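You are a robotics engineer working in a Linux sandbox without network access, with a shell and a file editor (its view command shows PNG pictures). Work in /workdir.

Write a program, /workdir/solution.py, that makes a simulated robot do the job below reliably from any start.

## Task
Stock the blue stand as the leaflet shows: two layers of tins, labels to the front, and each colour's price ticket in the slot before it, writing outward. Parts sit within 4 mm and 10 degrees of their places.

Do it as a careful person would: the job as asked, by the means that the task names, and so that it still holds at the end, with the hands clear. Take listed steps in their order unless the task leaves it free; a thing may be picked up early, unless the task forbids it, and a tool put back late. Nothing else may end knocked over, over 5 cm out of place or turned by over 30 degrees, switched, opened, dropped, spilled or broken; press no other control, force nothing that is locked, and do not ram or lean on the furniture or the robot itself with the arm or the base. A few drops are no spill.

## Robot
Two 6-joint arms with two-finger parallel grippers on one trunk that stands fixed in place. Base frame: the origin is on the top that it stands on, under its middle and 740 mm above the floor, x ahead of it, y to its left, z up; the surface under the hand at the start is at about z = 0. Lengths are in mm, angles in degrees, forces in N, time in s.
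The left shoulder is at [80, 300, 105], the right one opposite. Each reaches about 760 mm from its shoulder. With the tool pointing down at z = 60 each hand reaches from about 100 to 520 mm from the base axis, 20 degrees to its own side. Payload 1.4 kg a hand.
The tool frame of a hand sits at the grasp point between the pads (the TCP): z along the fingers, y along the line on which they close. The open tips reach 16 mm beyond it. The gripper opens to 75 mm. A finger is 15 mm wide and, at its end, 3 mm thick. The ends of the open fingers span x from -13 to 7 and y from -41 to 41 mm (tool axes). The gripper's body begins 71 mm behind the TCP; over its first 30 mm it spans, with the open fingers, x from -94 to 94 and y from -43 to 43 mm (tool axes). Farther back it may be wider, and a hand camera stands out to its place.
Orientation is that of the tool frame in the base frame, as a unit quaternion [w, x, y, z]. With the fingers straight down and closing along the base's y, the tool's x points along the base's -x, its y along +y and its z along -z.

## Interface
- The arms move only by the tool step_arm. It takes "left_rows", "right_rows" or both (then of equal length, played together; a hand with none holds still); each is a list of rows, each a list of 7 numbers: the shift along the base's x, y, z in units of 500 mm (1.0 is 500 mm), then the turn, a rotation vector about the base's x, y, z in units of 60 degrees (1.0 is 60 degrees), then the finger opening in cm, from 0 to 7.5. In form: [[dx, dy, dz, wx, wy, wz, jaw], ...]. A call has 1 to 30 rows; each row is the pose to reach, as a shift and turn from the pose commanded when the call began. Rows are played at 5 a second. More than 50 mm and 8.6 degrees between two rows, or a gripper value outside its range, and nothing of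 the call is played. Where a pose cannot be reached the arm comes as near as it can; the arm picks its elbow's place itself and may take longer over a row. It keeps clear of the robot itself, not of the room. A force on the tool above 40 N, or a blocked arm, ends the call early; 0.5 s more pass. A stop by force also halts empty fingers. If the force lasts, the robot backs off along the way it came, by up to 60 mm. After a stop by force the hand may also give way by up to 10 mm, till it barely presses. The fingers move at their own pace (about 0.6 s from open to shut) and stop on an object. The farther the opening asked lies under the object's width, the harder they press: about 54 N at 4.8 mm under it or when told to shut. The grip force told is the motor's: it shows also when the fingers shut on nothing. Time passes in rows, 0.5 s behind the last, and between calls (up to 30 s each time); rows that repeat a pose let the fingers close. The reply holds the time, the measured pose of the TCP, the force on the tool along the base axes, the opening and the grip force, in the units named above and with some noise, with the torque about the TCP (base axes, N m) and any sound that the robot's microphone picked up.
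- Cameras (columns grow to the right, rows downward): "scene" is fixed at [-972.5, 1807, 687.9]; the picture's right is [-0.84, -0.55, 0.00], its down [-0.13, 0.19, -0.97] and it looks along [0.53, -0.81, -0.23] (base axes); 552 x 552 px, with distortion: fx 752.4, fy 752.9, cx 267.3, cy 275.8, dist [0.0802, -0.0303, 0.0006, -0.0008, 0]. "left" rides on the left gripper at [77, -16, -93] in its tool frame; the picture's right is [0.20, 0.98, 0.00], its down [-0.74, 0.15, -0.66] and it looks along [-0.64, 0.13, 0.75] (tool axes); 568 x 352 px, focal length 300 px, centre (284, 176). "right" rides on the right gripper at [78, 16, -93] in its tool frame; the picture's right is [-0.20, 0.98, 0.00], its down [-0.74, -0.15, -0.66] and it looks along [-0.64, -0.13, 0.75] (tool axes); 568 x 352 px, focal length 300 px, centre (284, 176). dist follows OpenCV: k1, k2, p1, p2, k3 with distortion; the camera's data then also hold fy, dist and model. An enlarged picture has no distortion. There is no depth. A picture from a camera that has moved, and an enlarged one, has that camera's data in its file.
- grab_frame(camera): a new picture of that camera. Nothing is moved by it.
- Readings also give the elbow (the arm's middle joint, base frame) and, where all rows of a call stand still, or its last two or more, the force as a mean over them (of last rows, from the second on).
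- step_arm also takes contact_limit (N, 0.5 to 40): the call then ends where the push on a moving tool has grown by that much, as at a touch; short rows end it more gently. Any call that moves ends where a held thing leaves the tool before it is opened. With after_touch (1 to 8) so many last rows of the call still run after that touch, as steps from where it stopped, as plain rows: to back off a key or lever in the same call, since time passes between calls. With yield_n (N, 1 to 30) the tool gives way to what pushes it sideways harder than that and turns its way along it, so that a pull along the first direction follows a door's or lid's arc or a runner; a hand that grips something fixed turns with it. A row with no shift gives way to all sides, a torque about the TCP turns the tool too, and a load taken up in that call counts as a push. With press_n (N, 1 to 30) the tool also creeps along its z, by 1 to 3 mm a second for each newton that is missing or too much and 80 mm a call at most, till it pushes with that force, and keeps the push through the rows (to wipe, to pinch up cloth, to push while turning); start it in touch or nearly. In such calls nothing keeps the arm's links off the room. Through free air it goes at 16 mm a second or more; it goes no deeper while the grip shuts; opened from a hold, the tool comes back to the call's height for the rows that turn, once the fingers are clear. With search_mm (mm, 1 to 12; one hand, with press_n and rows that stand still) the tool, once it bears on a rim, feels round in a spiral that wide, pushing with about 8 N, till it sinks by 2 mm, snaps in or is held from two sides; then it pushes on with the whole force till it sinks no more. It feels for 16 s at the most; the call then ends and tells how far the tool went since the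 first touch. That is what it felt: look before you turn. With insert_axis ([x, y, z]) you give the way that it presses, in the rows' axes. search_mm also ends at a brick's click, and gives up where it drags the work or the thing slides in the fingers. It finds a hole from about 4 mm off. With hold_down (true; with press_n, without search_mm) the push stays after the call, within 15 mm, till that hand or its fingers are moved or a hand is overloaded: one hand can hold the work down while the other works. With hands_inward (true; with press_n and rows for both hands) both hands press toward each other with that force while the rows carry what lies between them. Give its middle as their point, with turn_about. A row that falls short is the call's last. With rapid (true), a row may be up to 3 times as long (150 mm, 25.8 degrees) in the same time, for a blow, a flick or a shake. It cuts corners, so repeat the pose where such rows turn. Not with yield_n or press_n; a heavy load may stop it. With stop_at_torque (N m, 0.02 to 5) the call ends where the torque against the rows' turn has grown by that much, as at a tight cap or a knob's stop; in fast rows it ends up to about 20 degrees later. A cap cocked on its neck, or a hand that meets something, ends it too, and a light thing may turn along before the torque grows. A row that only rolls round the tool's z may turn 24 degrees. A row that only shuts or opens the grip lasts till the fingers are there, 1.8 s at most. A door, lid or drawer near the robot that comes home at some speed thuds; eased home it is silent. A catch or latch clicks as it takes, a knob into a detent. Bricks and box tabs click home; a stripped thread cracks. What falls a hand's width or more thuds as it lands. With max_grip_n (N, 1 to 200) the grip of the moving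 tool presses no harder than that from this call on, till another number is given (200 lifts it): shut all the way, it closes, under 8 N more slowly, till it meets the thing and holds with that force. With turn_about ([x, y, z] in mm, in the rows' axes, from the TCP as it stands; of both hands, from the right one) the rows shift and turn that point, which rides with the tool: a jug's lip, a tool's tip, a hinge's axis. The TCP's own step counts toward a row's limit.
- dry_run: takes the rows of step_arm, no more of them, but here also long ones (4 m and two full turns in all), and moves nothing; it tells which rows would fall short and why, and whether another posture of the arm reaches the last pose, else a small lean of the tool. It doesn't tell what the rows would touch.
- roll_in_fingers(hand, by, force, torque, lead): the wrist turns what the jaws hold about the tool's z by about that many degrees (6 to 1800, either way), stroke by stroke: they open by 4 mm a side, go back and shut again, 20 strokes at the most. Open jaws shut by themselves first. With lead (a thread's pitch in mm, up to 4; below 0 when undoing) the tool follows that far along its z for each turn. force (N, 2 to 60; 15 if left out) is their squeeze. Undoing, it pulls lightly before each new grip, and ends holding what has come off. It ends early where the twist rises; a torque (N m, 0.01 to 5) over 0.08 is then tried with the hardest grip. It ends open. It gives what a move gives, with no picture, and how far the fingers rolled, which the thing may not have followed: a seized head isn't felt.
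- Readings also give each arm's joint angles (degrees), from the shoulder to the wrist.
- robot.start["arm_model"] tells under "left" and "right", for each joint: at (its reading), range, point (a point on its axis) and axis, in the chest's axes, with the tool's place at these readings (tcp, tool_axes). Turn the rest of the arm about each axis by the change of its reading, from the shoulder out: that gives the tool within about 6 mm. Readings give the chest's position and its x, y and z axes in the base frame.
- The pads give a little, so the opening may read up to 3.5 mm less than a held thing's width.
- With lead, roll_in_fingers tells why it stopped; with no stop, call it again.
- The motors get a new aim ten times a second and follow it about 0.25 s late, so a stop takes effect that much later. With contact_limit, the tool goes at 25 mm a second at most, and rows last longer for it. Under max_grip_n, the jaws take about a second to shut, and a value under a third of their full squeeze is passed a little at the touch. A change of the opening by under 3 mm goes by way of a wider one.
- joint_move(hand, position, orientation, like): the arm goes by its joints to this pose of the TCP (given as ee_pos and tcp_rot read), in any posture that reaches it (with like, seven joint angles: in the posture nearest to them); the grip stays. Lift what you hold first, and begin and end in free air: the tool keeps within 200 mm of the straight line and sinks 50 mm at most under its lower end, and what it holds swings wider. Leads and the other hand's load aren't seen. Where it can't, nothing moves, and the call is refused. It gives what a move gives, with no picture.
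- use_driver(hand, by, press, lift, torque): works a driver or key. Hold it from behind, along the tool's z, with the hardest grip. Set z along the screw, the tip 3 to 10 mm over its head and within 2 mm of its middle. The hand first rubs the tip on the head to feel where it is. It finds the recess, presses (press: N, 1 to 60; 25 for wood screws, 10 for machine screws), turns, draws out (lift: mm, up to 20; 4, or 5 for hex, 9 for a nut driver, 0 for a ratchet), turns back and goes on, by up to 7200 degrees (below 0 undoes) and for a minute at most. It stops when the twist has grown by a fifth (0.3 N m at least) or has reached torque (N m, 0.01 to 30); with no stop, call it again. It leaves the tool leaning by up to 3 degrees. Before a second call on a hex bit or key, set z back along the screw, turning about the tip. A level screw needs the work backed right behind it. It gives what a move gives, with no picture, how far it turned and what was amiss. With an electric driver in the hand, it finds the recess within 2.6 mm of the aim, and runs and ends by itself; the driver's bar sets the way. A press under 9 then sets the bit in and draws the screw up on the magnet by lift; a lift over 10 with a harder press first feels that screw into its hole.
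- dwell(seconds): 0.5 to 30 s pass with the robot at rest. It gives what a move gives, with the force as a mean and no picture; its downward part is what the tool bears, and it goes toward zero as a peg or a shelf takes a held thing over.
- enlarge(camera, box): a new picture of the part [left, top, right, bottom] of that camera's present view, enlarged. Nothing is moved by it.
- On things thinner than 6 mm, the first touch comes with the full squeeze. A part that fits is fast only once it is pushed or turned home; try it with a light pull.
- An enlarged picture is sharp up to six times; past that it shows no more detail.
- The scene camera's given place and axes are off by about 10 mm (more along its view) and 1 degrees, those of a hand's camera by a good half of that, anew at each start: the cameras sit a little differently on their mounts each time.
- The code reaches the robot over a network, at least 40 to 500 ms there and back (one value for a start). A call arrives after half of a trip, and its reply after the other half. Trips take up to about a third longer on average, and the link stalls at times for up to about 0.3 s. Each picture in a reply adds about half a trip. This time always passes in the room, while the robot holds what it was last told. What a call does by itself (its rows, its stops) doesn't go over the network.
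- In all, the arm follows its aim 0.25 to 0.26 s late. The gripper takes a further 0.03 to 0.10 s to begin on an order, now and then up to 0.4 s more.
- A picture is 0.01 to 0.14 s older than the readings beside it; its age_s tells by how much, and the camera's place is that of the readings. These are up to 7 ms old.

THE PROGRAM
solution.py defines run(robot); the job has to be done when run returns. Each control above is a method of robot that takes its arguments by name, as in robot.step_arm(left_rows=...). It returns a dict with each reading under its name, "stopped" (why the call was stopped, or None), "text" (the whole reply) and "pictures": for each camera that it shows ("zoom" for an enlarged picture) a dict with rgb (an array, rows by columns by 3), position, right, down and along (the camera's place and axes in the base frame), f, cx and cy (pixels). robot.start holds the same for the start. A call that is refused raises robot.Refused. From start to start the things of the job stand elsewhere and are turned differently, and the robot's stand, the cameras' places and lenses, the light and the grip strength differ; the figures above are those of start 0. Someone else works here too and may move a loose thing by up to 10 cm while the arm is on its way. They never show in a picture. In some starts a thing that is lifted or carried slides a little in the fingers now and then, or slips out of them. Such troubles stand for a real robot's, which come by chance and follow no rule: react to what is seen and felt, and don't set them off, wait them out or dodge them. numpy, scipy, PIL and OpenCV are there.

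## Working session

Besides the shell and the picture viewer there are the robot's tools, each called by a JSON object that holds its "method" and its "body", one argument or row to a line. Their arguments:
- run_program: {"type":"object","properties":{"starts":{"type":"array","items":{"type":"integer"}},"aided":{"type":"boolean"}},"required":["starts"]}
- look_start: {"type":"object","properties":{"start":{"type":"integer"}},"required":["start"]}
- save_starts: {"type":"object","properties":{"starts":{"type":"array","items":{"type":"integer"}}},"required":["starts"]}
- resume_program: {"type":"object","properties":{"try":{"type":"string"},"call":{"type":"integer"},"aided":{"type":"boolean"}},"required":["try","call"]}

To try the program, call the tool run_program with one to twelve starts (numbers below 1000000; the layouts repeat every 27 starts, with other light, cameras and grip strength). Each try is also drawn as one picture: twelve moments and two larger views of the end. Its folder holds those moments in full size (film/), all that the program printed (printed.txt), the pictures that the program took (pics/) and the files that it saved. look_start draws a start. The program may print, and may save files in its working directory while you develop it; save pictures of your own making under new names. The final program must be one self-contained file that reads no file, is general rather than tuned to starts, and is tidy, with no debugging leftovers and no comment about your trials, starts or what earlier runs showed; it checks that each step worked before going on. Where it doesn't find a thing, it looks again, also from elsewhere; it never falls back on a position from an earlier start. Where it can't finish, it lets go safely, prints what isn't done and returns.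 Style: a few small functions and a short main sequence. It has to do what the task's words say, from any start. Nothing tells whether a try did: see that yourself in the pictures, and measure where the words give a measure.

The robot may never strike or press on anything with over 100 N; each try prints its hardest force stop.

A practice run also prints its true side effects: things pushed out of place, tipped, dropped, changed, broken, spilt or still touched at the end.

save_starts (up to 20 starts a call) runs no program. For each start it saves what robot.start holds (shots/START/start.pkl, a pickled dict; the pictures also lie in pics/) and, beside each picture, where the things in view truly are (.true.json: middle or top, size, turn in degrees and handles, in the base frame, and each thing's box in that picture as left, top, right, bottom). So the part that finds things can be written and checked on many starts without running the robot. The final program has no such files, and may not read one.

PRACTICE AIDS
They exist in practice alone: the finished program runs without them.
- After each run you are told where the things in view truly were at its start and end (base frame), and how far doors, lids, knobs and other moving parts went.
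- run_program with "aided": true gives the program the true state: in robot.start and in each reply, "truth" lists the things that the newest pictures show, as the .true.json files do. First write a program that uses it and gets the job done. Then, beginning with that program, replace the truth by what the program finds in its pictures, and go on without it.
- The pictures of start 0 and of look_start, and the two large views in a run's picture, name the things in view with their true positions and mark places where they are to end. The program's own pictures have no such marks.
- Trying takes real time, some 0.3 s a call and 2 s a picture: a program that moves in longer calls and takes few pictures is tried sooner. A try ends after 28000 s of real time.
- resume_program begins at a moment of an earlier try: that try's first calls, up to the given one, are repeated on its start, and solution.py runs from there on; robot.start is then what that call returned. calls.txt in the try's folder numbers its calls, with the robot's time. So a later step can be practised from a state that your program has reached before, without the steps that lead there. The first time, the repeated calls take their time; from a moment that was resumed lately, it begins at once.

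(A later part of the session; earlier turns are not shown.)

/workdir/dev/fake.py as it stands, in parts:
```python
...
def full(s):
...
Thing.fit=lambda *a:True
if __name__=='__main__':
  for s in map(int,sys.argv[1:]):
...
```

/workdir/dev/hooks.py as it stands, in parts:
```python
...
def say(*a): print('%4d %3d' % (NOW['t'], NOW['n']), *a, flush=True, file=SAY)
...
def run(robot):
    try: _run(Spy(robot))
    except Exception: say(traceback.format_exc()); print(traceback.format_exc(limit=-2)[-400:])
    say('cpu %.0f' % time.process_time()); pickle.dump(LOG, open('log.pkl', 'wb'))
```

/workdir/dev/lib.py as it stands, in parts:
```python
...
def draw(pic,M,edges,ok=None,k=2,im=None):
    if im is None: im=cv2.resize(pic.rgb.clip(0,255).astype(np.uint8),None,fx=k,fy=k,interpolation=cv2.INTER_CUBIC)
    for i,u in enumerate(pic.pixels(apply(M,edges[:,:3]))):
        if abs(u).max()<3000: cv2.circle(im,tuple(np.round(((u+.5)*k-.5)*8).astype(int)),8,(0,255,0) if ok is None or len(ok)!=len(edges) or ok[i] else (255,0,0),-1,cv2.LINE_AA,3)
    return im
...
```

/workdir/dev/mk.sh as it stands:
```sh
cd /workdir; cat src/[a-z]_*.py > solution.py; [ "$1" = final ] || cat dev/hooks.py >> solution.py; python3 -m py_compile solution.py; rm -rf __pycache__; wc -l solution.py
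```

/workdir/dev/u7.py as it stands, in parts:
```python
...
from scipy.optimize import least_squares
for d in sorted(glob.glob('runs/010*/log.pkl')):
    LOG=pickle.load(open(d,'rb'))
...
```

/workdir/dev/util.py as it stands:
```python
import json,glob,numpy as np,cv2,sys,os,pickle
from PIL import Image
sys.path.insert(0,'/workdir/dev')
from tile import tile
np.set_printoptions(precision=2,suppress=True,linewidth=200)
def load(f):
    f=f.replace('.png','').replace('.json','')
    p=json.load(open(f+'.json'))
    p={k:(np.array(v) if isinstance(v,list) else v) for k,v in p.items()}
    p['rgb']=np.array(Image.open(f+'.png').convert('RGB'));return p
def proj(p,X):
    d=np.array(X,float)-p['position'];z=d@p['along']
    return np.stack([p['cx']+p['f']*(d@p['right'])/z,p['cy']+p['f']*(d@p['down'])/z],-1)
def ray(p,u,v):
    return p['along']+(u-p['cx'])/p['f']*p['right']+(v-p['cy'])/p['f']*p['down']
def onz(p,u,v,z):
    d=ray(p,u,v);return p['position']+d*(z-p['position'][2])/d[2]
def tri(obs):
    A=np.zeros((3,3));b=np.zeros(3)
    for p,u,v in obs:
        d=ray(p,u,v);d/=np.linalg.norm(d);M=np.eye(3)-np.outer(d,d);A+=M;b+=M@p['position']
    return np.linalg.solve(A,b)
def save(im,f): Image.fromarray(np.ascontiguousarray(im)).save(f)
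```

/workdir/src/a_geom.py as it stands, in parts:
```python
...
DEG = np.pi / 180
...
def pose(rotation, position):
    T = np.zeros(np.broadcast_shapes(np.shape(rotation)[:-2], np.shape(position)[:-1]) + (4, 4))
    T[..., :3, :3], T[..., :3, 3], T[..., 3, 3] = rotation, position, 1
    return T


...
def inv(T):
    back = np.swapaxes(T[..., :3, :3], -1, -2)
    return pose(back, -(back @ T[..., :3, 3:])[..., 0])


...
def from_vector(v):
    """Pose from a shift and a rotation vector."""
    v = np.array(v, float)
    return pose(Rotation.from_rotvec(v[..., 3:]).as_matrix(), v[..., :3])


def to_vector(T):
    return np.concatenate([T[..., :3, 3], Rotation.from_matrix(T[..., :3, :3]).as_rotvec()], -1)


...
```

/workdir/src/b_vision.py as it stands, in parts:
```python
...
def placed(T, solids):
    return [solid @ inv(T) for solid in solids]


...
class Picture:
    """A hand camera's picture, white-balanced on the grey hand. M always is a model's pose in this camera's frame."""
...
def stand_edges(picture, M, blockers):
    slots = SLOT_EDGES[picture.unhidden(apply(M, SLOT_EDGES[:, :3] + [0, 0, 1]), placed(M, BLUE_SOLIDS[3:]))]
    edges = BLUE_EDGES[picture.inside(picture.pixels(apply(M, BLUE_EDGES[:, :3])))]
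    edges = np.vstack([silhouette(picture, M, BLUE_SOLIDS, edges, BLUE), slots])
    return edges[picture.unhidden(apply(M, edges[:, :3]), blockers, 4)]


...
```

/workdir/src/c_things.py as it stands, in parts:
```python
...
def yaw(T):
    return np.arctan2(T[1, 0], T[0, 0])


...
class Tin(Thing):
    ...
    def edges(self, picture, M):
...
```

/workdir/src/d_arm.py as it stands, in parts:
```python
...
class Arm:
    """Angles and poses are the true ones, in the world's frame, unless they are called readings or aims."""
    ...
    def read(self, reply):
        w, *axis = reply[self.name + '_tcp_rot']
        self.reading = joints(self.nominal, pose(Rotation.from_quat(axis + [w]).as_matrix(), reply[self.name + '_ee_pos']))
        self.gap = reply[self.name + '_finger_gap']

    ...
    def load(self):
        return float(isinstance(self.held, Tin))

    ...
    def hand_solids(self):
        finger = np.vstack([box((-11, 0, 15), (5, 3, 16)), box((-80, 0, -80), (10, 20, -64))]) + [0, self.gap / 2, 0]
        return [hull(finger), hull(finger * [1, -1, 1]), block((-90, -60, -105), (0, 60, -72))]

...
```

```bash
cd /workdir; python3 -c "import scipy,numpy,cv2;print(scipy.__version__,numpy.__version__,cv2.__version__)"; python3 - <<'E'
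p='src/a_geom.py';s=open(p).read()
s=s.replace("""    return pose(Rotation.from_rotvec(v[..., 3:]).as_matrix(), v[..., :3])
""","""    return pose(Rotation.from_rotvec(v[..., 3:].reshape(-1, 3)).as_matrix().reshape(v.shape[:-1] + (3, 3)), v[..., :3])
""")
s=s.replace("""    return np.concatenate([T[..., :3, 3], Rotation.from_matrix(T[..., :3, :3]).as_rotvec()], -1)
""","""    rotation = Rotation.from_matrix(T[..., :3, :3].reshape(-1, 3, 3)).as_rotvec()
    return np.concatenate([T[..., :3, 3], rotation.reshape(T.shape[:-2] + (3,))], -1)
""")
open(p,'w').write(s)
p='dev/hooks.py';s=open(p).read()
s=s.replace("    say('cpu","    import scipy; say(scipy.__version__, np.__version__, cv2.__version__)\n    say('cpu")
open(p,'w').write(s)
E
sh dev/mk.sh
```

```text
1.16.1 2.3.5 4.12.0
1047 solution.py
```

{"method": "run_program", "body": {
  "starts": [0],
  "aided": true
}}

```text
start 0: the program ran to its end; ended at 393 s after 156 calls; force stops 1, the hardest at 47 N; side effects: row orange is still touched; picture: runs/013_start0/film.png
truly, at the start (base frame, mm): sardine tin middle [209.0, -417.0, 48.0], turned -124.0 degrees; sardine tin middle [226.0, 406.0, 48.0], turned -68.0 degrees; sardine tin middle [359.0, -499.0, 48.0], turned -111.0 degrees; sardine tin middle [368.0, 318.0, 48.0], turned -32.0 degrees; price ticket middle [156.0, -61.0, 29.0], turned -72.0 degrees; chili sardine tin middle [285.0, -374.0, 48.0], turned -112.0 degrees; chili sardine tin middle [210.0, -334.0, 48.0], turned -117.0 degrees; chili sardine tin middle [285.0, -458.0, 48.0], turned -20.0 degrees; chili sardine tin middle [220.0, 241.0, 48.0], turned -45.0 degrees; price ticket middle [94.0, 128.0, 29.0], turned -72.0 degrees; corned beef tin middle [368.0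, 235.0, 48.0], turned -151.0 degrees; corned beef tin middle [293.0, 279.0, 48.0], turned -100.0 degrees; corned beef tin middle [375.0, 400.0, 48.0], turned -86.0 degrees; price ticket middle [188.0, -156.0, 29.0], turned -72.0 degrees; meat loaf tin middle [357.0, -331.0, 48.0], turned -56.0 degrees; meat loaf tin middle [299.0, 362.0, 48.0], turned -107.0 degrees
truly, at the end (base frame, mm): sardine tin middle [209.0, -417.0, 48.0], turned -124.0 degrees; sardine tin middle [226.0, 406.0, 48.0], turned -68.0 degrees; sardine tin middle [359.0, -499.0, 48.0], turned -111.0 degrees; sardine tin middle [368.0, 318.0, 48.0], turned -32.0 degrees; price ticket middle [156.0, -61.0, 29.0], turned -72.0 degrees; chili sardine tin middle [285.0, -374.0, 48.0], turned -112.0 degrees; chili sardine tin middle [210.0, -334.0, 48.0], turned -117.0 degrees; chili sardine tin middle [285.0, -458.0, 48.0], turned -20.0 degrees; chili sardine tin middle [220.0, 241.0, 48.0], turned -45.0 degrees; price ticket middle [94.0, 128.0, 29.0], turned -72.0 degrees; corned beef tin middle [368.0, 235.0, 48.0], turned -151.0 degrees; corned beef tin middle [210.0, -499.0, 48.0], turned -110.0 degrees; corned beef tin middle [293.0, 279.0, 48.0], turned -100.0 degrees; corned beef tin middle [375.0, 400.0, 48.0], turned -86.0 degrees; price ticket middle [188.0, -156.0, 29.0], turned -72.0 degrees; meat loaf tin middle [357.0, -331.0, 48.0], turned -56.0 degrees
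Traceback (most recent call last):
  File "solution.py", line 1022, in _
    try: f(s, aims, **k)
         ~^^^^^^^^^^^^^^
  File "solution.py", line 668, in play
    raise Trouble(reply['stopped'])
<run_path>.Trouble: stopped in row 10 (right hand): the force on the tool passed its limit at 47 N (the readings are from after the stop); the commanded pose is now the measured one
```

```bash
cd /workdir; cat $(ls -d runs/*|tail -1)/say.txt | cut -c1-200 | head -70
```

```text
  75  26 survey left 9 sights [1, 1, 3, 2] [-255.4  353.3  103.5] [-0.4 -0.1 -1.1  0.6 -4.1] [-1.5  5.1 -3.8]
 123  44 survey left 11 sights [1, 2, 3, 2] [-255.3  353.8  103.6] [-0.6  0.  -1.2  0.6 -4.1] [-1.4  4.9 -3.5]
 203  70 survey right 9 sights [1, 3, 3, 3] [-243.7 -245.1  101.4] [-0.5 -0.2  1.3  1.2 -5.1] [-4.1  0.9 -0.7]
 248  84 survey right 11 sights [3, 4, 4, 4] [-243.  -244.   101.3] [-0.5 -0.2  1.4  1.2 -5.1] [-4.2  0.9 -0.8]
 272  92 take l Tin orange (-10.5 411.2 46.5 y-16.4 t0.3) tilt 20 True gap 52.6
 276  94    hold [] [-1.6 -1.4  1.2  0.3  0.  -2.4] [136.    0.7] touch [0.2 0.3 0.1]
 283  99    hold [] [-0.3 -0.   0.2  0.1  0.  -1.2] [126.    0.7] touch [-0.3 -0.4 -0. ]
 293 106    left at (4.3 82.5 59.1 y1.3 t0.4) [112.    0.8] not home 
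 310 113 take r Tin orange (4.3 82.5 59.1 y1.3 t0.4) tilt 20 True gap 52.6
 313 115    hold [] [-0.7 -1.3  2.6  0.  -0.9 -2.5] [124.    0.7] touch [ 0.3  0.4 -0.1]
 317 117    hold [] [ 0.8  0.3 -0.9 -0.   0.6 -0.5] [135.    0.7] touch [0.1 0.2 0.4]
 328 125    left at (-0.7 -194.9 59.4 y3.0 t0.3) [112.    0.8] OK 
 348 135 take l Tin orange (-87.3 375.1 46.9 y13.9 t0.3) tilt 36 True gap 52.8
 354 137    hold [] [ 0.6 -2.2 -0.1 -0.1 -0.4 -0.1] [119.    0.7] touch [0. 0. 0.]
 359 141    hold [] [-2.   1.6  0.3  0.3  0.1 -0.7] [127.    0.8] touch [0.4 0.1 0.3]
 368 147    left at (0.0 -138.8 61.8 y0.0 t0.0) [50.   0.4] OK LOST
 385 153 take r Tin orange (47.1 -366.2 44.7 y53.0 t0.3) tilt 20 True gap 52.3
 390 155    hold [] [-1.2  0.6  0.9 -0.2  0.1  0. ] [174.    0.8] touch [ 0.3  0.2 -0. ]
 393 156 STOP stopped in row 10 (right hand): the force on the tool passed its limit at 47 N (the readings are from after the stop); the commanded pose is now the measured one
 393 156 Traceback (most recent call last):
  File "solution.py", line 1044, in run
    try: _run(Spy(robot))
         ~~~~^^^^^^^^^^^^
  File "solution.py", line 984, in run
    job.fill(Tin, k // 2, places[i], places[i + 1:])
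    ~~~~~~~~^^^^^^^^^^^^^^^^^^^^^^^^^^^^^^^^^^^^^^^^
  File "solution.py", line 960, in fill
    self.leave(arm, plan)
    ~~~~~~~~~~^^^^^^^^^^^
  File "solution.py", line 1009, in <lambda>
    f = getattr(cls, name); setattr(cls, name, lambda *a, **k: g(f, *a, **k))
                                                               ~^^^^^^^^^^^^
  File "solution.py", line 1038, in _
    t = arm.held; r = f(s, arm, plan); say('   left at', brief(t.pose), np.round(t.quality, 2), 'OK' if t.sits(t.kind, plan.spots[0]) else 'not home', '' if t in s.things else 'LOST'); return r
                      ~^^^^^^^^^^^^^^
  File "solution.py", line 929, in leave
    arm.follow(ways(arm, thing, T, arm.hold, solids)[1][-2:1:-1], 12)
    ~~~~~~~~~~^^^^^^^^^^^^^^^^^^^^^^^^^^^^^^^^^^^^^^^^^^^^^^^^^^^^^^^
  File "solution.py", line 684, in follow
    self.play(angles[1:] - self.error(angles[1:], self.load, self.params) + lead)
    ~~~~~~~~~^^^^^^^^^^^^^^^^^^^^^^^^^^^^^^^^^^^^^^^^^^^^^^^^^^^^^^^^^^^^^^^^^^^^
  File "solution.py", line 1009, in <lambda>
    f = getattr(cls, name); setattr(cls, name, lambda *a, **k: g(f, *a, **k))
                                                               ~^^^^^^^^^^^^
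  File "solution.py", line 1022, in _
    try: f(s, aims, **k)
         ~^^^^^^^^^^^^^^
  File "solution.py", line 668, in play
    raise Trouble(reply['stopped'])
<run_path>.Trouble: stopped in row 10 (right hand): the force on the tool passed its limit at 47 N (the readings are from after the stop); the commanded pose is now the measured one

 393 156 1.16.1 2.3.5 4.12.0
 393 156 cpu 36
```

View /workdir/runs/013_start0/film.png

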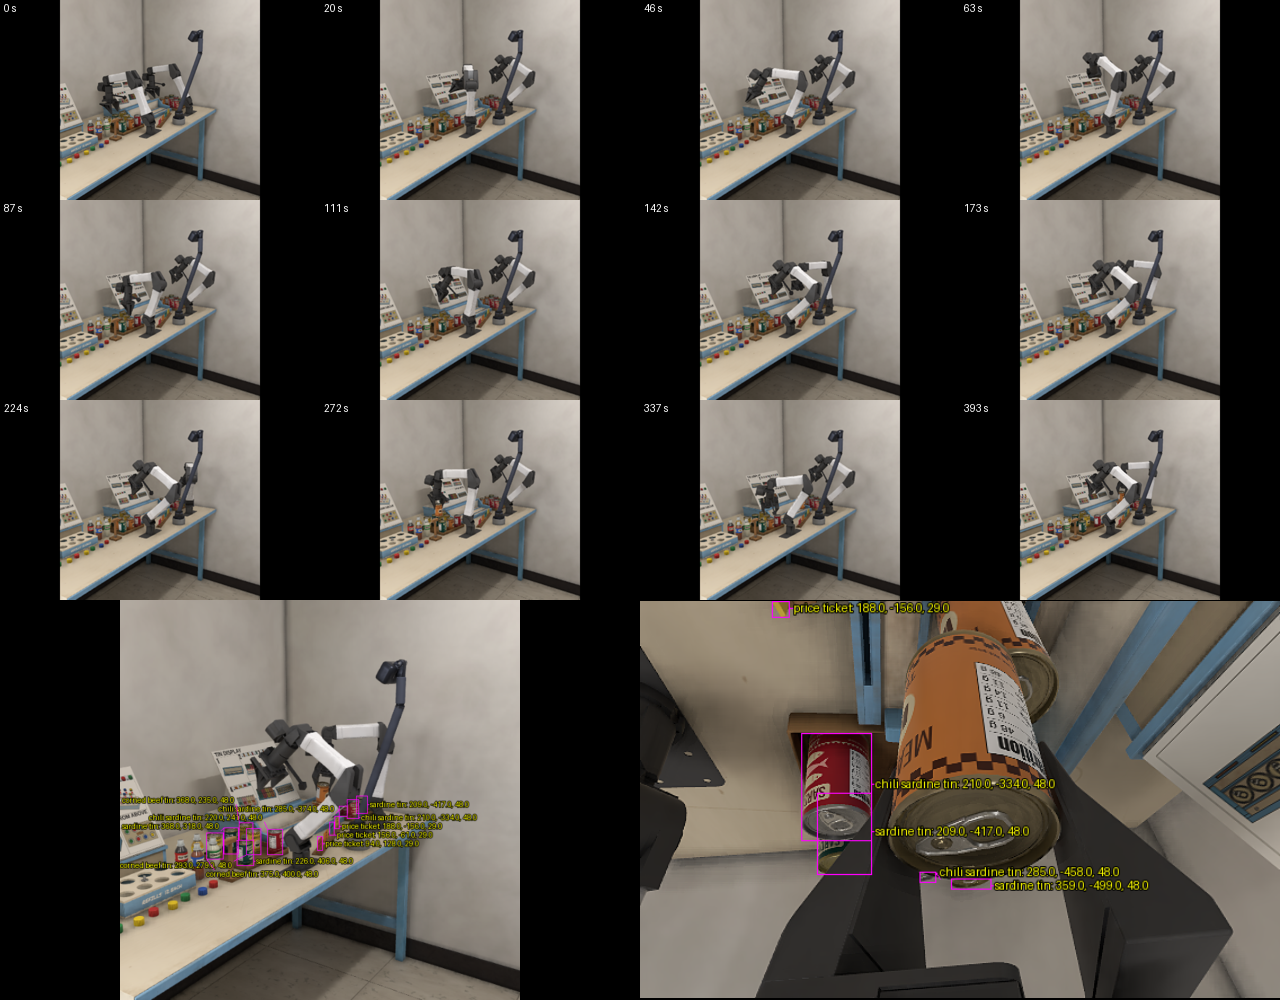

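```bash
cd /workdir; ls runs/013_start0/pics | grep png | tr '\n' ' ' | cut -c1-3000; tail -12 runs/013_start0/calls.txt | cut -c1-250
```

```text
000_left.png 000_right.png 000_scene.png 009_left.png 012_left.png 016_left.png 019_left.png 022_left.png 025_left.png 028_left.png 033_left.png 038_left.png 041_left.png 045_left.png 048_left.png 050_left.png 053_left.png 057_left.png 060_left.png 063_left.png 068_right.png 072_right.png 076_right.png 078_right.png 082_right.png 086_right.png 089_right.png 093_right.png 096_right.png 099_right.png 102_right.png 105_right.png 107_right.png 109_right.png 113_right.png 119_left.png 125_left.png 130_left.png 138_left.png 143_right.png 148_right.png 150_right.png 159_right.png 163_left.png 172_left.png 177_left.png 183_left.png 187_right.png 192_right.png 
145 366.1 s step_arm
146 368.0 s step_arm
147 368.2 s grab_frame
148 375.9 s step_arm
149 378.8 s step_arm
150 379.0 s grab_frame
151 381.6 s step_arm
152 383.1 s step_arm
153 385.7 s step_arm
154 390.0 s step_arm
155 390.2 s grab_frame
156 393.3 s step_arm
```

```bash
cd /workdir; cat > dev/show.py <<'E'
# python3 dev/show.py rundir out.png cols scale n n n ...   (n = call numbers of snaps); overlays the fits
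from lib import *
def opened(d):
    L=pickle.load(open(d+'/log.pkl','rb'));S=[e for e in L if e['e']=='snap']
    fs=sorted([f for f in glob.glob(d+'/pics/*.png') if not os.path.basename(f).startswith('000') and 'scene' not in f and 'zoom' not in f],key=lambda f:int(os.path.basename(f).split('_')[0]))
    for e,f in zip(S,fs): e['file']=f;assert e['arm'] in f
    return L,{e['n']:e for e in S}
def hand(e):
    a=Arm.__new__(Arm);a.gap=e['gap'];return placed(inv(e['mount']),a.hand_solids())
def pic(e): return Picture(load(e['file']),e['camera'],hand(e))
def shown(L,e,k=2,fits=True):
    p=pic(e);im=cv2.resize(p.rgb.clip(0,255).astype(np.uint8),None,fx=k,fy=k,interpolation=cv2.INTER_CUBIC);M=inv(p.camera)
    if fits:
        if e['sight'] is not None: draw(p,M,stand_edges(p,M,p.hand),None,k,im)
        for f in L:
            if f['e']=='fit' and f['n']==e['n']:
                t=globals()[f['shape']](f['kind'],f['pose']);M=inv(p.camera)@t.pose;E=t.edges(p,M);draw(p,M,E,np.full(len(E),f['ok']),k,im)
    cv2.putText(im,'%d %s'%(e['n'],e['arm']),(5,25),0,.8,(255,255,0),2);return im
if __name__=='__main__':
    L,S=opened(sys.argv[1]);c=int(sys.argv[3]);k=float(sys.argv[4]);ims=[]
    for n in sys.argv[5:]:
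        e=S[min(S,key=lambda m:abs(m-abs(int(n))))];ims.append(cv2.resize(shown(L,e,2,int(n)>0),None,fx=k/2,fy=k/2,interpolation=cv2.INTER_AREA))
    ims+=[0*ims[0]]*(-len(ims)%c);save(np.vstack([np.hstack(ims[i:i+c]) for i in range(0,len(ims),c)]),sys.argv[2])
E
export OMP_NUM_THREADS=1; python3 dev/show.py runs/013_start0 /tmp/a.png 2 1.5 88 94 106 125 141 147
```

```text
(no output)
```

View /tmp/a.png

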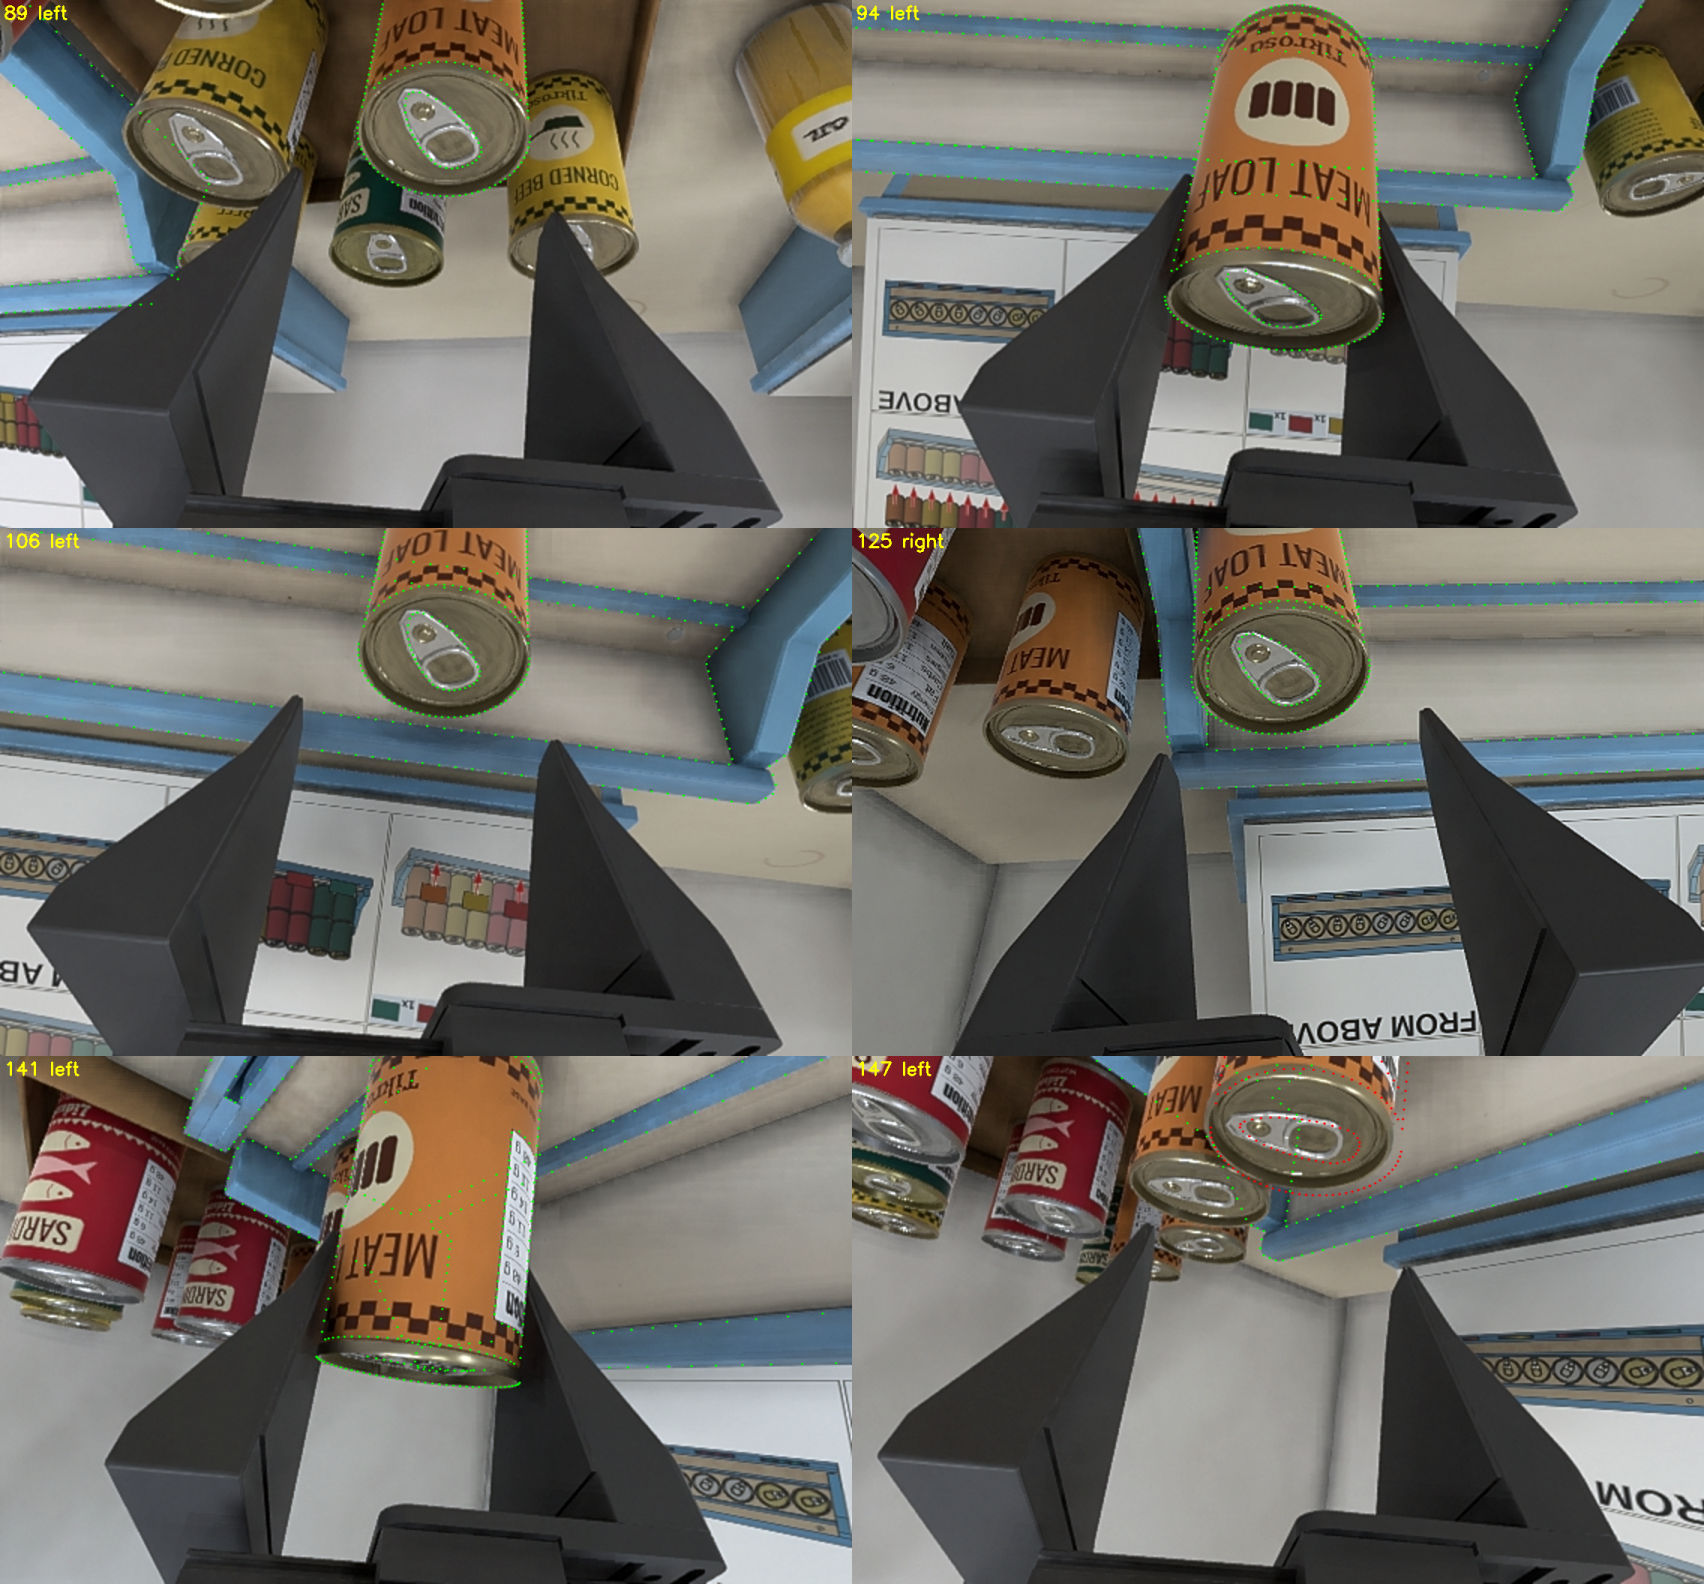

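```bash
cd /workdir; export OMP_NUM_THREADS=1; python3 - <<'E'
import sys;sys.path.insert(0,'dev')
from show import *
L,S=opened('runs/013_start0')
for n in (89,94,99,106,110,115,125,141,147):
    e=S[min(S,key=lambda m:abs(m-n))]
    print(e['n'],[(a['name'],a['centre'],a.get('yaw')) for a in e['truth'] if 'price' not in a['name']][:20])
print(S[106]['truth'][:2])
E
```

```text
89 [('sardine tin', [209.0, -417.0, 48.0], -124.0), ('sardine tin', [226.0, 406.0, 48.0], -68.0), ('sardine tin', [359.0, -499.0, 48.0], -111.0), ('sardine tin', [368.0, 318.0, 48.0], -32.0), ('chili sardine tin', [285.0, -374.0, 48.0], -112.0), ('chili sardine tin', [210.0, -334.0, 48.0], -117.0), ('chili sardine tin', [285.0, -458.0, 48.0], -20.0), ('chili sardine tin', [220.0, 241.0, 48.0], -45.0), ('corned beef tin', [368.0, 235.0, 48.0], -151.0), ('corned beef tin', [210.0, -499.0, 48.0], -110.0), ('corned beef tin', [293.0, 279.0, 48.0], -100.0), ('corned beef tin', [375.0, 400.0, 48.0], -86.0), ('meat loaf tin', [357.0, -331.0, 48.0], -56.0)]
94 [('sardine tin', [209.0, -417.0, 48.0], -124.0), ('sardine tin', [226.0, 406.0, 48.0], -68.0), ('sardine tin', [359.0, -499.0, 48.0], -111.0), ('sardine tin', [368.0, 318.0, 48.0], -32.0), ('chili sardine tin', [285.0, -374.0, 48.0], -112.0), ('chili sardine tin', [210.0, -334.0, 48.0], -117.0), ('chili sardine tin', [285.0, -458.0, 48.0], -20.0), ('chili sardine tin', [220.0, 241.0, 48.0], -45.0), ('corned beef tin', [368.0, 235.0, 48.0], -151.0), ('corned beef tin', [210.0, -499.0, 48.0], -110.0), ('corned beef tin', [293.0, 279.0, 48.0], -100.0), ('corned beef tin', [375.0, 400.0, 48.0], -86.0), ('meat loaf tin', [357.0, -331.0, 48.0], -56.0)]
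99 [('sardine tin', [209.0, -417.0, 48.0], -124.0), ('sardine tin', [226.0, 406.0, 48.0], -68.0), ('sardine tin', [359.0, -499.0, 48.0], -111.0), ('sardine tin', [368.0, 318.0, 48.0], -32.0), ('chili sardine tin', [285.0, -374.0, 48.0], -112.0), ('chili sardine tin', [210.0, -334.0, 48.0], -117.0), ('chili sardine tin', [285.0, -458.0, 48.0], -20.0), ('chili sardine tin', [220.0, 241.0, 48.0], -45.0), ('corned beef tin', [368.0, 235.0, 48.0], -151.0), ('corned beef tin', [210.0, -499.0, 48.0], -110.0), ('corned beef tin', [293.0, 279.0, 48.0], -100.0), ('corned beef tin', [375.0, 400.0, 48.0], -86.0), ('meat loaf tin', [357.0, -331.0, 48.0], -56.0)]
106 [('sardine tin', [209.0, -417.0, 48.0], -124.0), ('sardine tin', [226.0, 406.0, 48.0], -68.0), ('sardine tin', [359.0, -499.0, 48.0], -111.0), ('sardine tin', [368.0, 318.0, 48.0], -32.0), ('chili sardine tin', [285.0, -374.0, 48.0], -112.0), ('chili sardine tin', [210.0, -334.0, 48.0], -117.0), ('chili sardine tin', [285.0, -458.0, 48.0], -20.0), ('chili sardine tin', [220.0, 241.0, 48.0], -45.0), ('corned beef tin', [368.0, 235.0, 48.0], -151.0), ('corned beef tin', [210.0, -499.0, 48.0], -110.0), ('corned beef tin', [293.0, 279.0, 48.0], -100.0), ('corned beef tin', [375.0, 400.0, 48.0], -86.0), ('meat loaf tin', [357.0, -331.0, 48.0], -56.0)]
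110 [('sardine tin', [209.0, -417.0, 48.0], -124.0), ('sardine tin', [226.0, 406.0, 48.0], -68.0), ('sardine tin', [359.0, -499.0, 48.0], -111.0), ('sardine tin', [368.0, 318.0, 48.0], -32.0), ('chili sardine tin', [285.0, -374.0, 48.0], -112.0), ('chili sardine tin', [210.0, -334.0, 48.0], -117.0), ('chili sardine tin', [285.0, -458.0, 48.0], -20.0), ('chili sardine tin', [220.0, 241.0, 48.0], -45.0), ('corned beef tin', [368.0, 235.0, 48.0], -151.0), ('corned beef tin', [293.0, 279.0, 48.0], -100.0), ('corned beef tin', [375.0, 400.0, 48.0], -86.0), ('meat loaf tin', [357.0, -331.0, 48.0], -56.0), ('meat loaf tin', [313.0, 33.0, 62.0], -88.0)]
115 [('sardine tin', [209.0, -417.0, 48.0], -124.0), ('sardine tin', [226.0, 406.0, 48.0], -68.0), ('sardine tin', [359.0, -499.0, 48.0], -111.0), ('sardine tin', [368.0, 318.0, 48.0], -32.0), ('chili sardine tin', [285.0, -374.0, 48.0], -112.0), ('chili sardine tin', [210.0, -334.0, 48.0], -117.0), ('chili sardine tin', [285.0, -458.0, 48.0], -20.0), ('chili sardine tin', [220.0, 241.0, 48.0], -45.0), ('corned beef tin', [368.0, 235.0, 48.0], -151.0), ('corned beef tin', [293.0, 279.0, 48.0], -100.0), ('corned beef tin', [375.0, 400.0, 48.0], -86.0), ('meat loaf tin', [357.0, -331.0, 48.0], -56.0), ('meat loaf tin', [284.0, -233.0, 169.0], -89.0)]
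125 [('sardine tin', [209.0, -417.0, 48.0], -124.0), ('sardine tin', [226.0, 406.0, 48.0], -68.0), ('sardine tin', [359.0, -499.0, 48.0], -111.0), ('sardine tin', [368.0, 318.0, 48.0], -32.0), ('chili sardine tin', [285.0, -374.0, 48.0], -112.0), ('chili sardine tin', [210.0, -334.0, 48.0], -117.0), ('chili sardine tin', [285.0, -458.0, 48.0], -20.0), ('chili sardine tin', [220.0, 241.0, 48.0], -45.0), ('corned beef tin', [368.0, 235.0, 48.0], -151.0), ('corned beef tin', [293.0, 279.0, 48.0], -100.0), ('corned beef tin', [375.0, 400.0, 48.0], -86.0), ('meat loaf tin', [357.0, -331.0, 48.0], -56.0), ('meat loaf tin', [308.0, -245.0, 62.0], -87.0)]
141 [('sardine tin', [209.0, -417.0, 48.0], -124.0), ('sardine tin', [226.0, 406.0, 48.0], -68.0), ('sardine tin', [359.0, -499.0, 48.0], -111.0), ('sardine tin', [368.0, 318.0, 48.0], -32.0), ('chili sardine tin', [285.0, -374.0, 48.0], -112.0), ('chili sardine tin', [210.0, -334.0, 48.0], -117.0), ('chili sardine tin', [285.0, -458.0, 48.0], -20.0), ('chili sardine tin', [220.0, 241.0, 48.0], -45.0), ('corned beef tin', [368.0, 235.0, 48.0], -151.0), ('corned beef tin', [210.0, -499.0, 48.0], -110.0), ('corned beef tin', [293.0, 279.0, 48.0], -100.0), ('corned beef tin', [375.0, 400.0, 48.0], -86.0), ('meat loaf tin', [357.0, -331.0, 48.0], -56.0)]
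147 [('sardine tin', [209.0, -417.0, 48.0], -124.0), ('sardine tin', [226.0, 406.0, 48.0], -68.0), ('sardine tin', [359.0, -499.0, 48.0], -111.0), ('sardine tin', [368.0, 318.0, 48.0], -32.0), ('chili sardine tin', [285.0, -374.0, 48.0], -112.0), ('chili sardine tin', [210.0, -334.0, 48.0], -117.0), ('chili sardine tin', [285.0, -458.0, 48.0], -20.0), ('chili sardine tin', [220.0, 241.0, 48.0], -45.0), ('corned beef tin', [368.0, 235.0, 48.0], -151.0), ('corned beef tin', [210.0, -499.0, 48.0], -110.0), ('corned beef tin', [293.0, 279.0, 48.0], -100.0), ('corned beef tin', [375.0, 400.0, 48.0], -86.0), ('meat loaf tin', [357.0, -331.0, 48.0], -56.0)]
[{'name': 'sardine tin', 'centre': [209.0, -417.0, 48.0], 'size': [54.0, 54.0, 88.0], 'yaw': -124.0, 'tilt': 0, 'foot_top_z': [4.0, 91.0]}, {'name': 'sardine tin', 'centre': [226.0, 406.0, 48.0], 'size': [54.0, 54.0, 88.0], 'yaw': -68.0, 'tilt': 0, 'foot_top_z': [4.0, 91.0]}]
```

```bash
cd /workdir; export OMP_NUM_THREADS=1; cat > dev/trace.py <<'E'
# python3 dev/trace.py rundir from to
from show import *
L,S=opened(sys.argv[1]);a,b=map(int,sys.argv[2:4]);np.set_printoptions(precision=1)
def br(T): return '(%.1f %.1f %.1f | %.1f %.1f y%.1f)'%(*T[:3,3],T[0,2]/DEG,T[1,2]/DEG,yaw(T)/DEG)
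for e in L:
    if not a<=e['n']<=b: continue
    if e['e']=='play':
        o=e['o'];s=e['arm'];print(e['n'],'play',len(e['aims']),'tool',e['tool'][:3,3],'lag',(e['aims'][-1]-e['reading'])/DEG,'F',np.array(o[s+'_ft_force']),'gap',o[s+'_finger_gap'],o[s+'_gripper_force'])
    if e['e']=='snap': print(e['n'],'snap',e['tool'][:3,3],'sight' if e['sight'] else '-')
    if e['e']=='fit': print(e['n'],'  fit',e['kind'],br(e['prior']),'->',br(e['pose']),e['ok'],np.round(e['q'],2))
E
python3 dev/trace.py runs/013_start0 89 126
```

```text
89 snap [ -9.  409.9 124.7] sight
89   fit 3 (-10.5 411.2 47.8 | 0.0 0.0 y-16.4) -> (-9.8 411.1 46.2 | -0.0 -0.3 y-15.1) True [122.    0.8]
90 play 7 tool [ -9.7 410.1  67.6] lag [ 0.1 -0.   0.3 -0.4 -0.2 -0.2] F [ 0.4 -0.2  0.2] gap 74.5 0.1
91 play 1 tool [ -9.9 411.   67. ] lag [-0.2  0.2  0.1 -0.1 -0.  -0.2] F [1.6 0.8 1.2] gap 52.6 54.4
92 play 9 tool [-12.  410.9 168.8] lag [ 0.1 -0.1 -0.7  0.   0.2 -0.2] F [-0.9 -0.3 -3.1] gap 52.6 54.3
93 play 19 tool [-21.2  85.7 184.5] lag [-0.1 -0.3  0.6 -0.8  0.5 -0.2] F [ 2.5 -0.9  0.2] gap 52.6 54.3
94 snap [-21.   86.6 184.8] sight
94   fit 3 (-20.9 86.9 164.1 | -0.3 -1.0 y0.3) -> (-22.5 85.5 165.3 | -0.3 -1.3 y-2.2) True [136.    0.7]
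95 play 9 tool [-22.1  84.6  88.8] lag [ 0.1  0.2 -0.1 -0.1 -0.2 -0.2] F [ 0.9  0.  -0.8] gap 52.6 54.2
96 play 2 tool [-21.3  86.1  89. ] lag [ 0.1 -0.4 -0.3  0.  -0.3  0. ] F [ 0.4 -0.5 -2.2] gap 52.6 54.2
97 play 2 tool [-21.6  83.2  89.7] lag [ 0.1 -0.4 -0.1 -0.1  0.2  0.2] F [-2.   1.8 -4. ] gap 52.6 53.8
98 play 2 tool [-20.9  85.5  89.6] lag [ 0.2 -0.3  0.1  0.2 -0.2  0. ] F [ 1.2 -0.9 -1.3] gap 52.6 53.9
99 snap [-20.2  85.5  89.4] sight
99   fit 3 (-21.7 83.9 69.9 | -0.1 -0.1 y-0.1) -> (-22.0 83.9 70.1 | -0.0 -0.2 y-1.3) True [126.    0.7]
100 play 6 tool [ 2.8 85.  87.6] lag [-0.1  0.3 -0.1 -0.1  0.2  0.2] F [-5.   6.4 -4.6] gap 52.6 54.0
101 play 2 tool [ 1.3 86.7 85.2] lag [-0.1  0.2 -0.3  0.3  0.1  0.2] F [-3.3  5.5 -4.4] gap 52.6 53.8
102 play 2 tool [ 1.7 85.2 86.8] lag [-0.1  0.2 -0.2  0.2 -0.3 -0.1] F [-1.4  0.1 -2.2] gap 52.6 53.8
103 play 5 tool [ 3.3 83.9 80.8] lag [-0.   0.2  0.6 -0.3  0.1 -0. ] F [ 0.7 -0.6 -0.8] gap 52.6 53.9
104 play 1 tool [ 4.2 82.1 82.1] lag [0.  0.3 0.5 0.2 0.1 0. ] F [ 1.  -2.3  0.7] gap 74.6 0.0
105 play 6 tool [  4.7  83.  140.6] lag [ 0.1  0.8 -0.1  1.   0.5  0.3] F [-1.9  1.8 -1.4] gap 74.6 0.2
106 snap [  5.3  82.9 140. ] sight
106   fit 3 (0.0 83.2 61.8 | 0.0 0.0 y0.0) -> (4.3 82.5 59.1 | 0.4 -0.2 y1.3) True [112.    0.8]
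107 play 14 tool [-105.3  351.7  270.9] lag [ 1.8 -0.4  0.7  0.3  1.7  1.6] F [ 0.5 -1.7  1.5] gap 74.6 0.0
108 play 1 tool [ -95.3 -244.1  268.5] lag [-0.7 -0.  -0.1  0.2 -0.6 -0.3] F [0.  0.9 0.4] gap 75.0 0.2
109 play 16 tool [  6.3  83.  136.7] lag [ 0.3  0.2 -0.   0.1  0.4  0.5] F [-0.5 -2.9 -1.9] gap 75.0 0.0
110 snap [  6.7  82.4 137.5] sight
110   fit 3 (4.3 82.5 61.8 | 0.0 0.0 y1.3) -> (4.7 83.2 58.8 | 0.3 -0.2 y1.8) True [125.    0.9]
111 play 7 tool [ 4.1 82.7 80.8] lag [ 0.   0.4 -0.  -0.2  0.1  0.1] F [2.5 3.2 1.7] gap 75.0 0.2
112 play 1 tool [ 3.7 83.3 79.6] lag [-0.   0.2  0.  -0.1  0.1 -0. ] F [1.1 2.1 0.9] gap 52.6 54.5
113 play 10 tool [-17.8  81.7 176.9] lag [-0.  -0.3 -0.6 -0.   0.  -0. ] F [-2.  -2.5 -3.1] gap 52.6 53.7
114 play 11 tool [ -26.3 -183.5  185.7] lag [-0.3 -0.5  0.7 -1.4  0.  -0.3] F [1.6 1.  0. ] gap 52.6 53.8
115 snap [ -26.2 -182.7  186.1] sight
115   fit 3 (-25.4 -182.5 165.3 | 0.8 0.1 y0.3) -> (-26.1 -183.8 167.9 | -0.1 0.1 y-2.2) True [124.    0.7]
116 play 10 tool [ -22.2 -183.2   89.5] lag [ 0.1  0.3  0.1 -0.1  0.1 -0.2] F [ 1.2  0.3 -0.6] gap 52.6 54.4
117 snap [ -22.1 -182.7   90.1] sight
117   fit 3 (-21.9 -183.7 72.0 | -0.2 -0.4 y-0.3) -> (-21.1 -183.4 71.1 | 0.4 -0.3 y-0.8) True [135.    0.7]
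118 play 6 tool [  -3.5 -193.8   85.2] lag [ 0.2  0.2 -0.4 -0.6  0.2 -0. ] F [-1.6  0.5 -2.1] gap 52.6 53.6
119 play 3 tool [   0.1 -193.1   86.7] lag [ 0.1 -0.1 -0.4  0.3  0.4  0.4] F [ 0.3 -0.5 -2.3] gap 52.6 53.8
120 play 2 tool [  -1.6 -193.9   86.1] lag [ 0.   0.1 -0.2  0.2  0.1  0.3] F [-0.1 -0.5 -1.6] gap 52.6 53.6
121 play 2 tool [  -0.9 -193.2   87. ] lag [-0.1 -0.3 -0.1 -0.2 -0.2  0. ] F [-0.5 -0.6 -2.6] gap 52.6 53.5
122 play 5 tool [  -1.8 -193.8   79.2] lag [ 0.2  0.3  0.3 -0.6  0.4 -0.1] F [-0.3 -0.5  1.5] gap 52.6 54.1
123 play 1 tool [  -0.2 -193.5   80.6] lag [ 0.1  0.4  0.2 -0.2  0.2 -0. ] F [-0.4  0.3  0.3] gap 74.7 0.0
124 play 6 tool [   1.4 -193.2  137.5] lag [-0.1  0.4 -0.   0.8 -0.2 -0.1] F [-1.6 -1.2 -1.8] gap 74.7 0.0
125 snap [   1.5 -193.   136.3] sight
125   fit 3 (0.0 -194.2 61.8 | 0.0 0.0 y0.0) -> (-0.7 -194.9 59.4 | 0.3 -0.0 y3.0) True [112.    0.8]
126 play 8 tool [ -94.  -244.   269.2] lag [-0.8 -0.1  0.2  0.4 -0.3 -0.2] F [ 1.2 -4.7  3.9] gap 74.7 0.0
```

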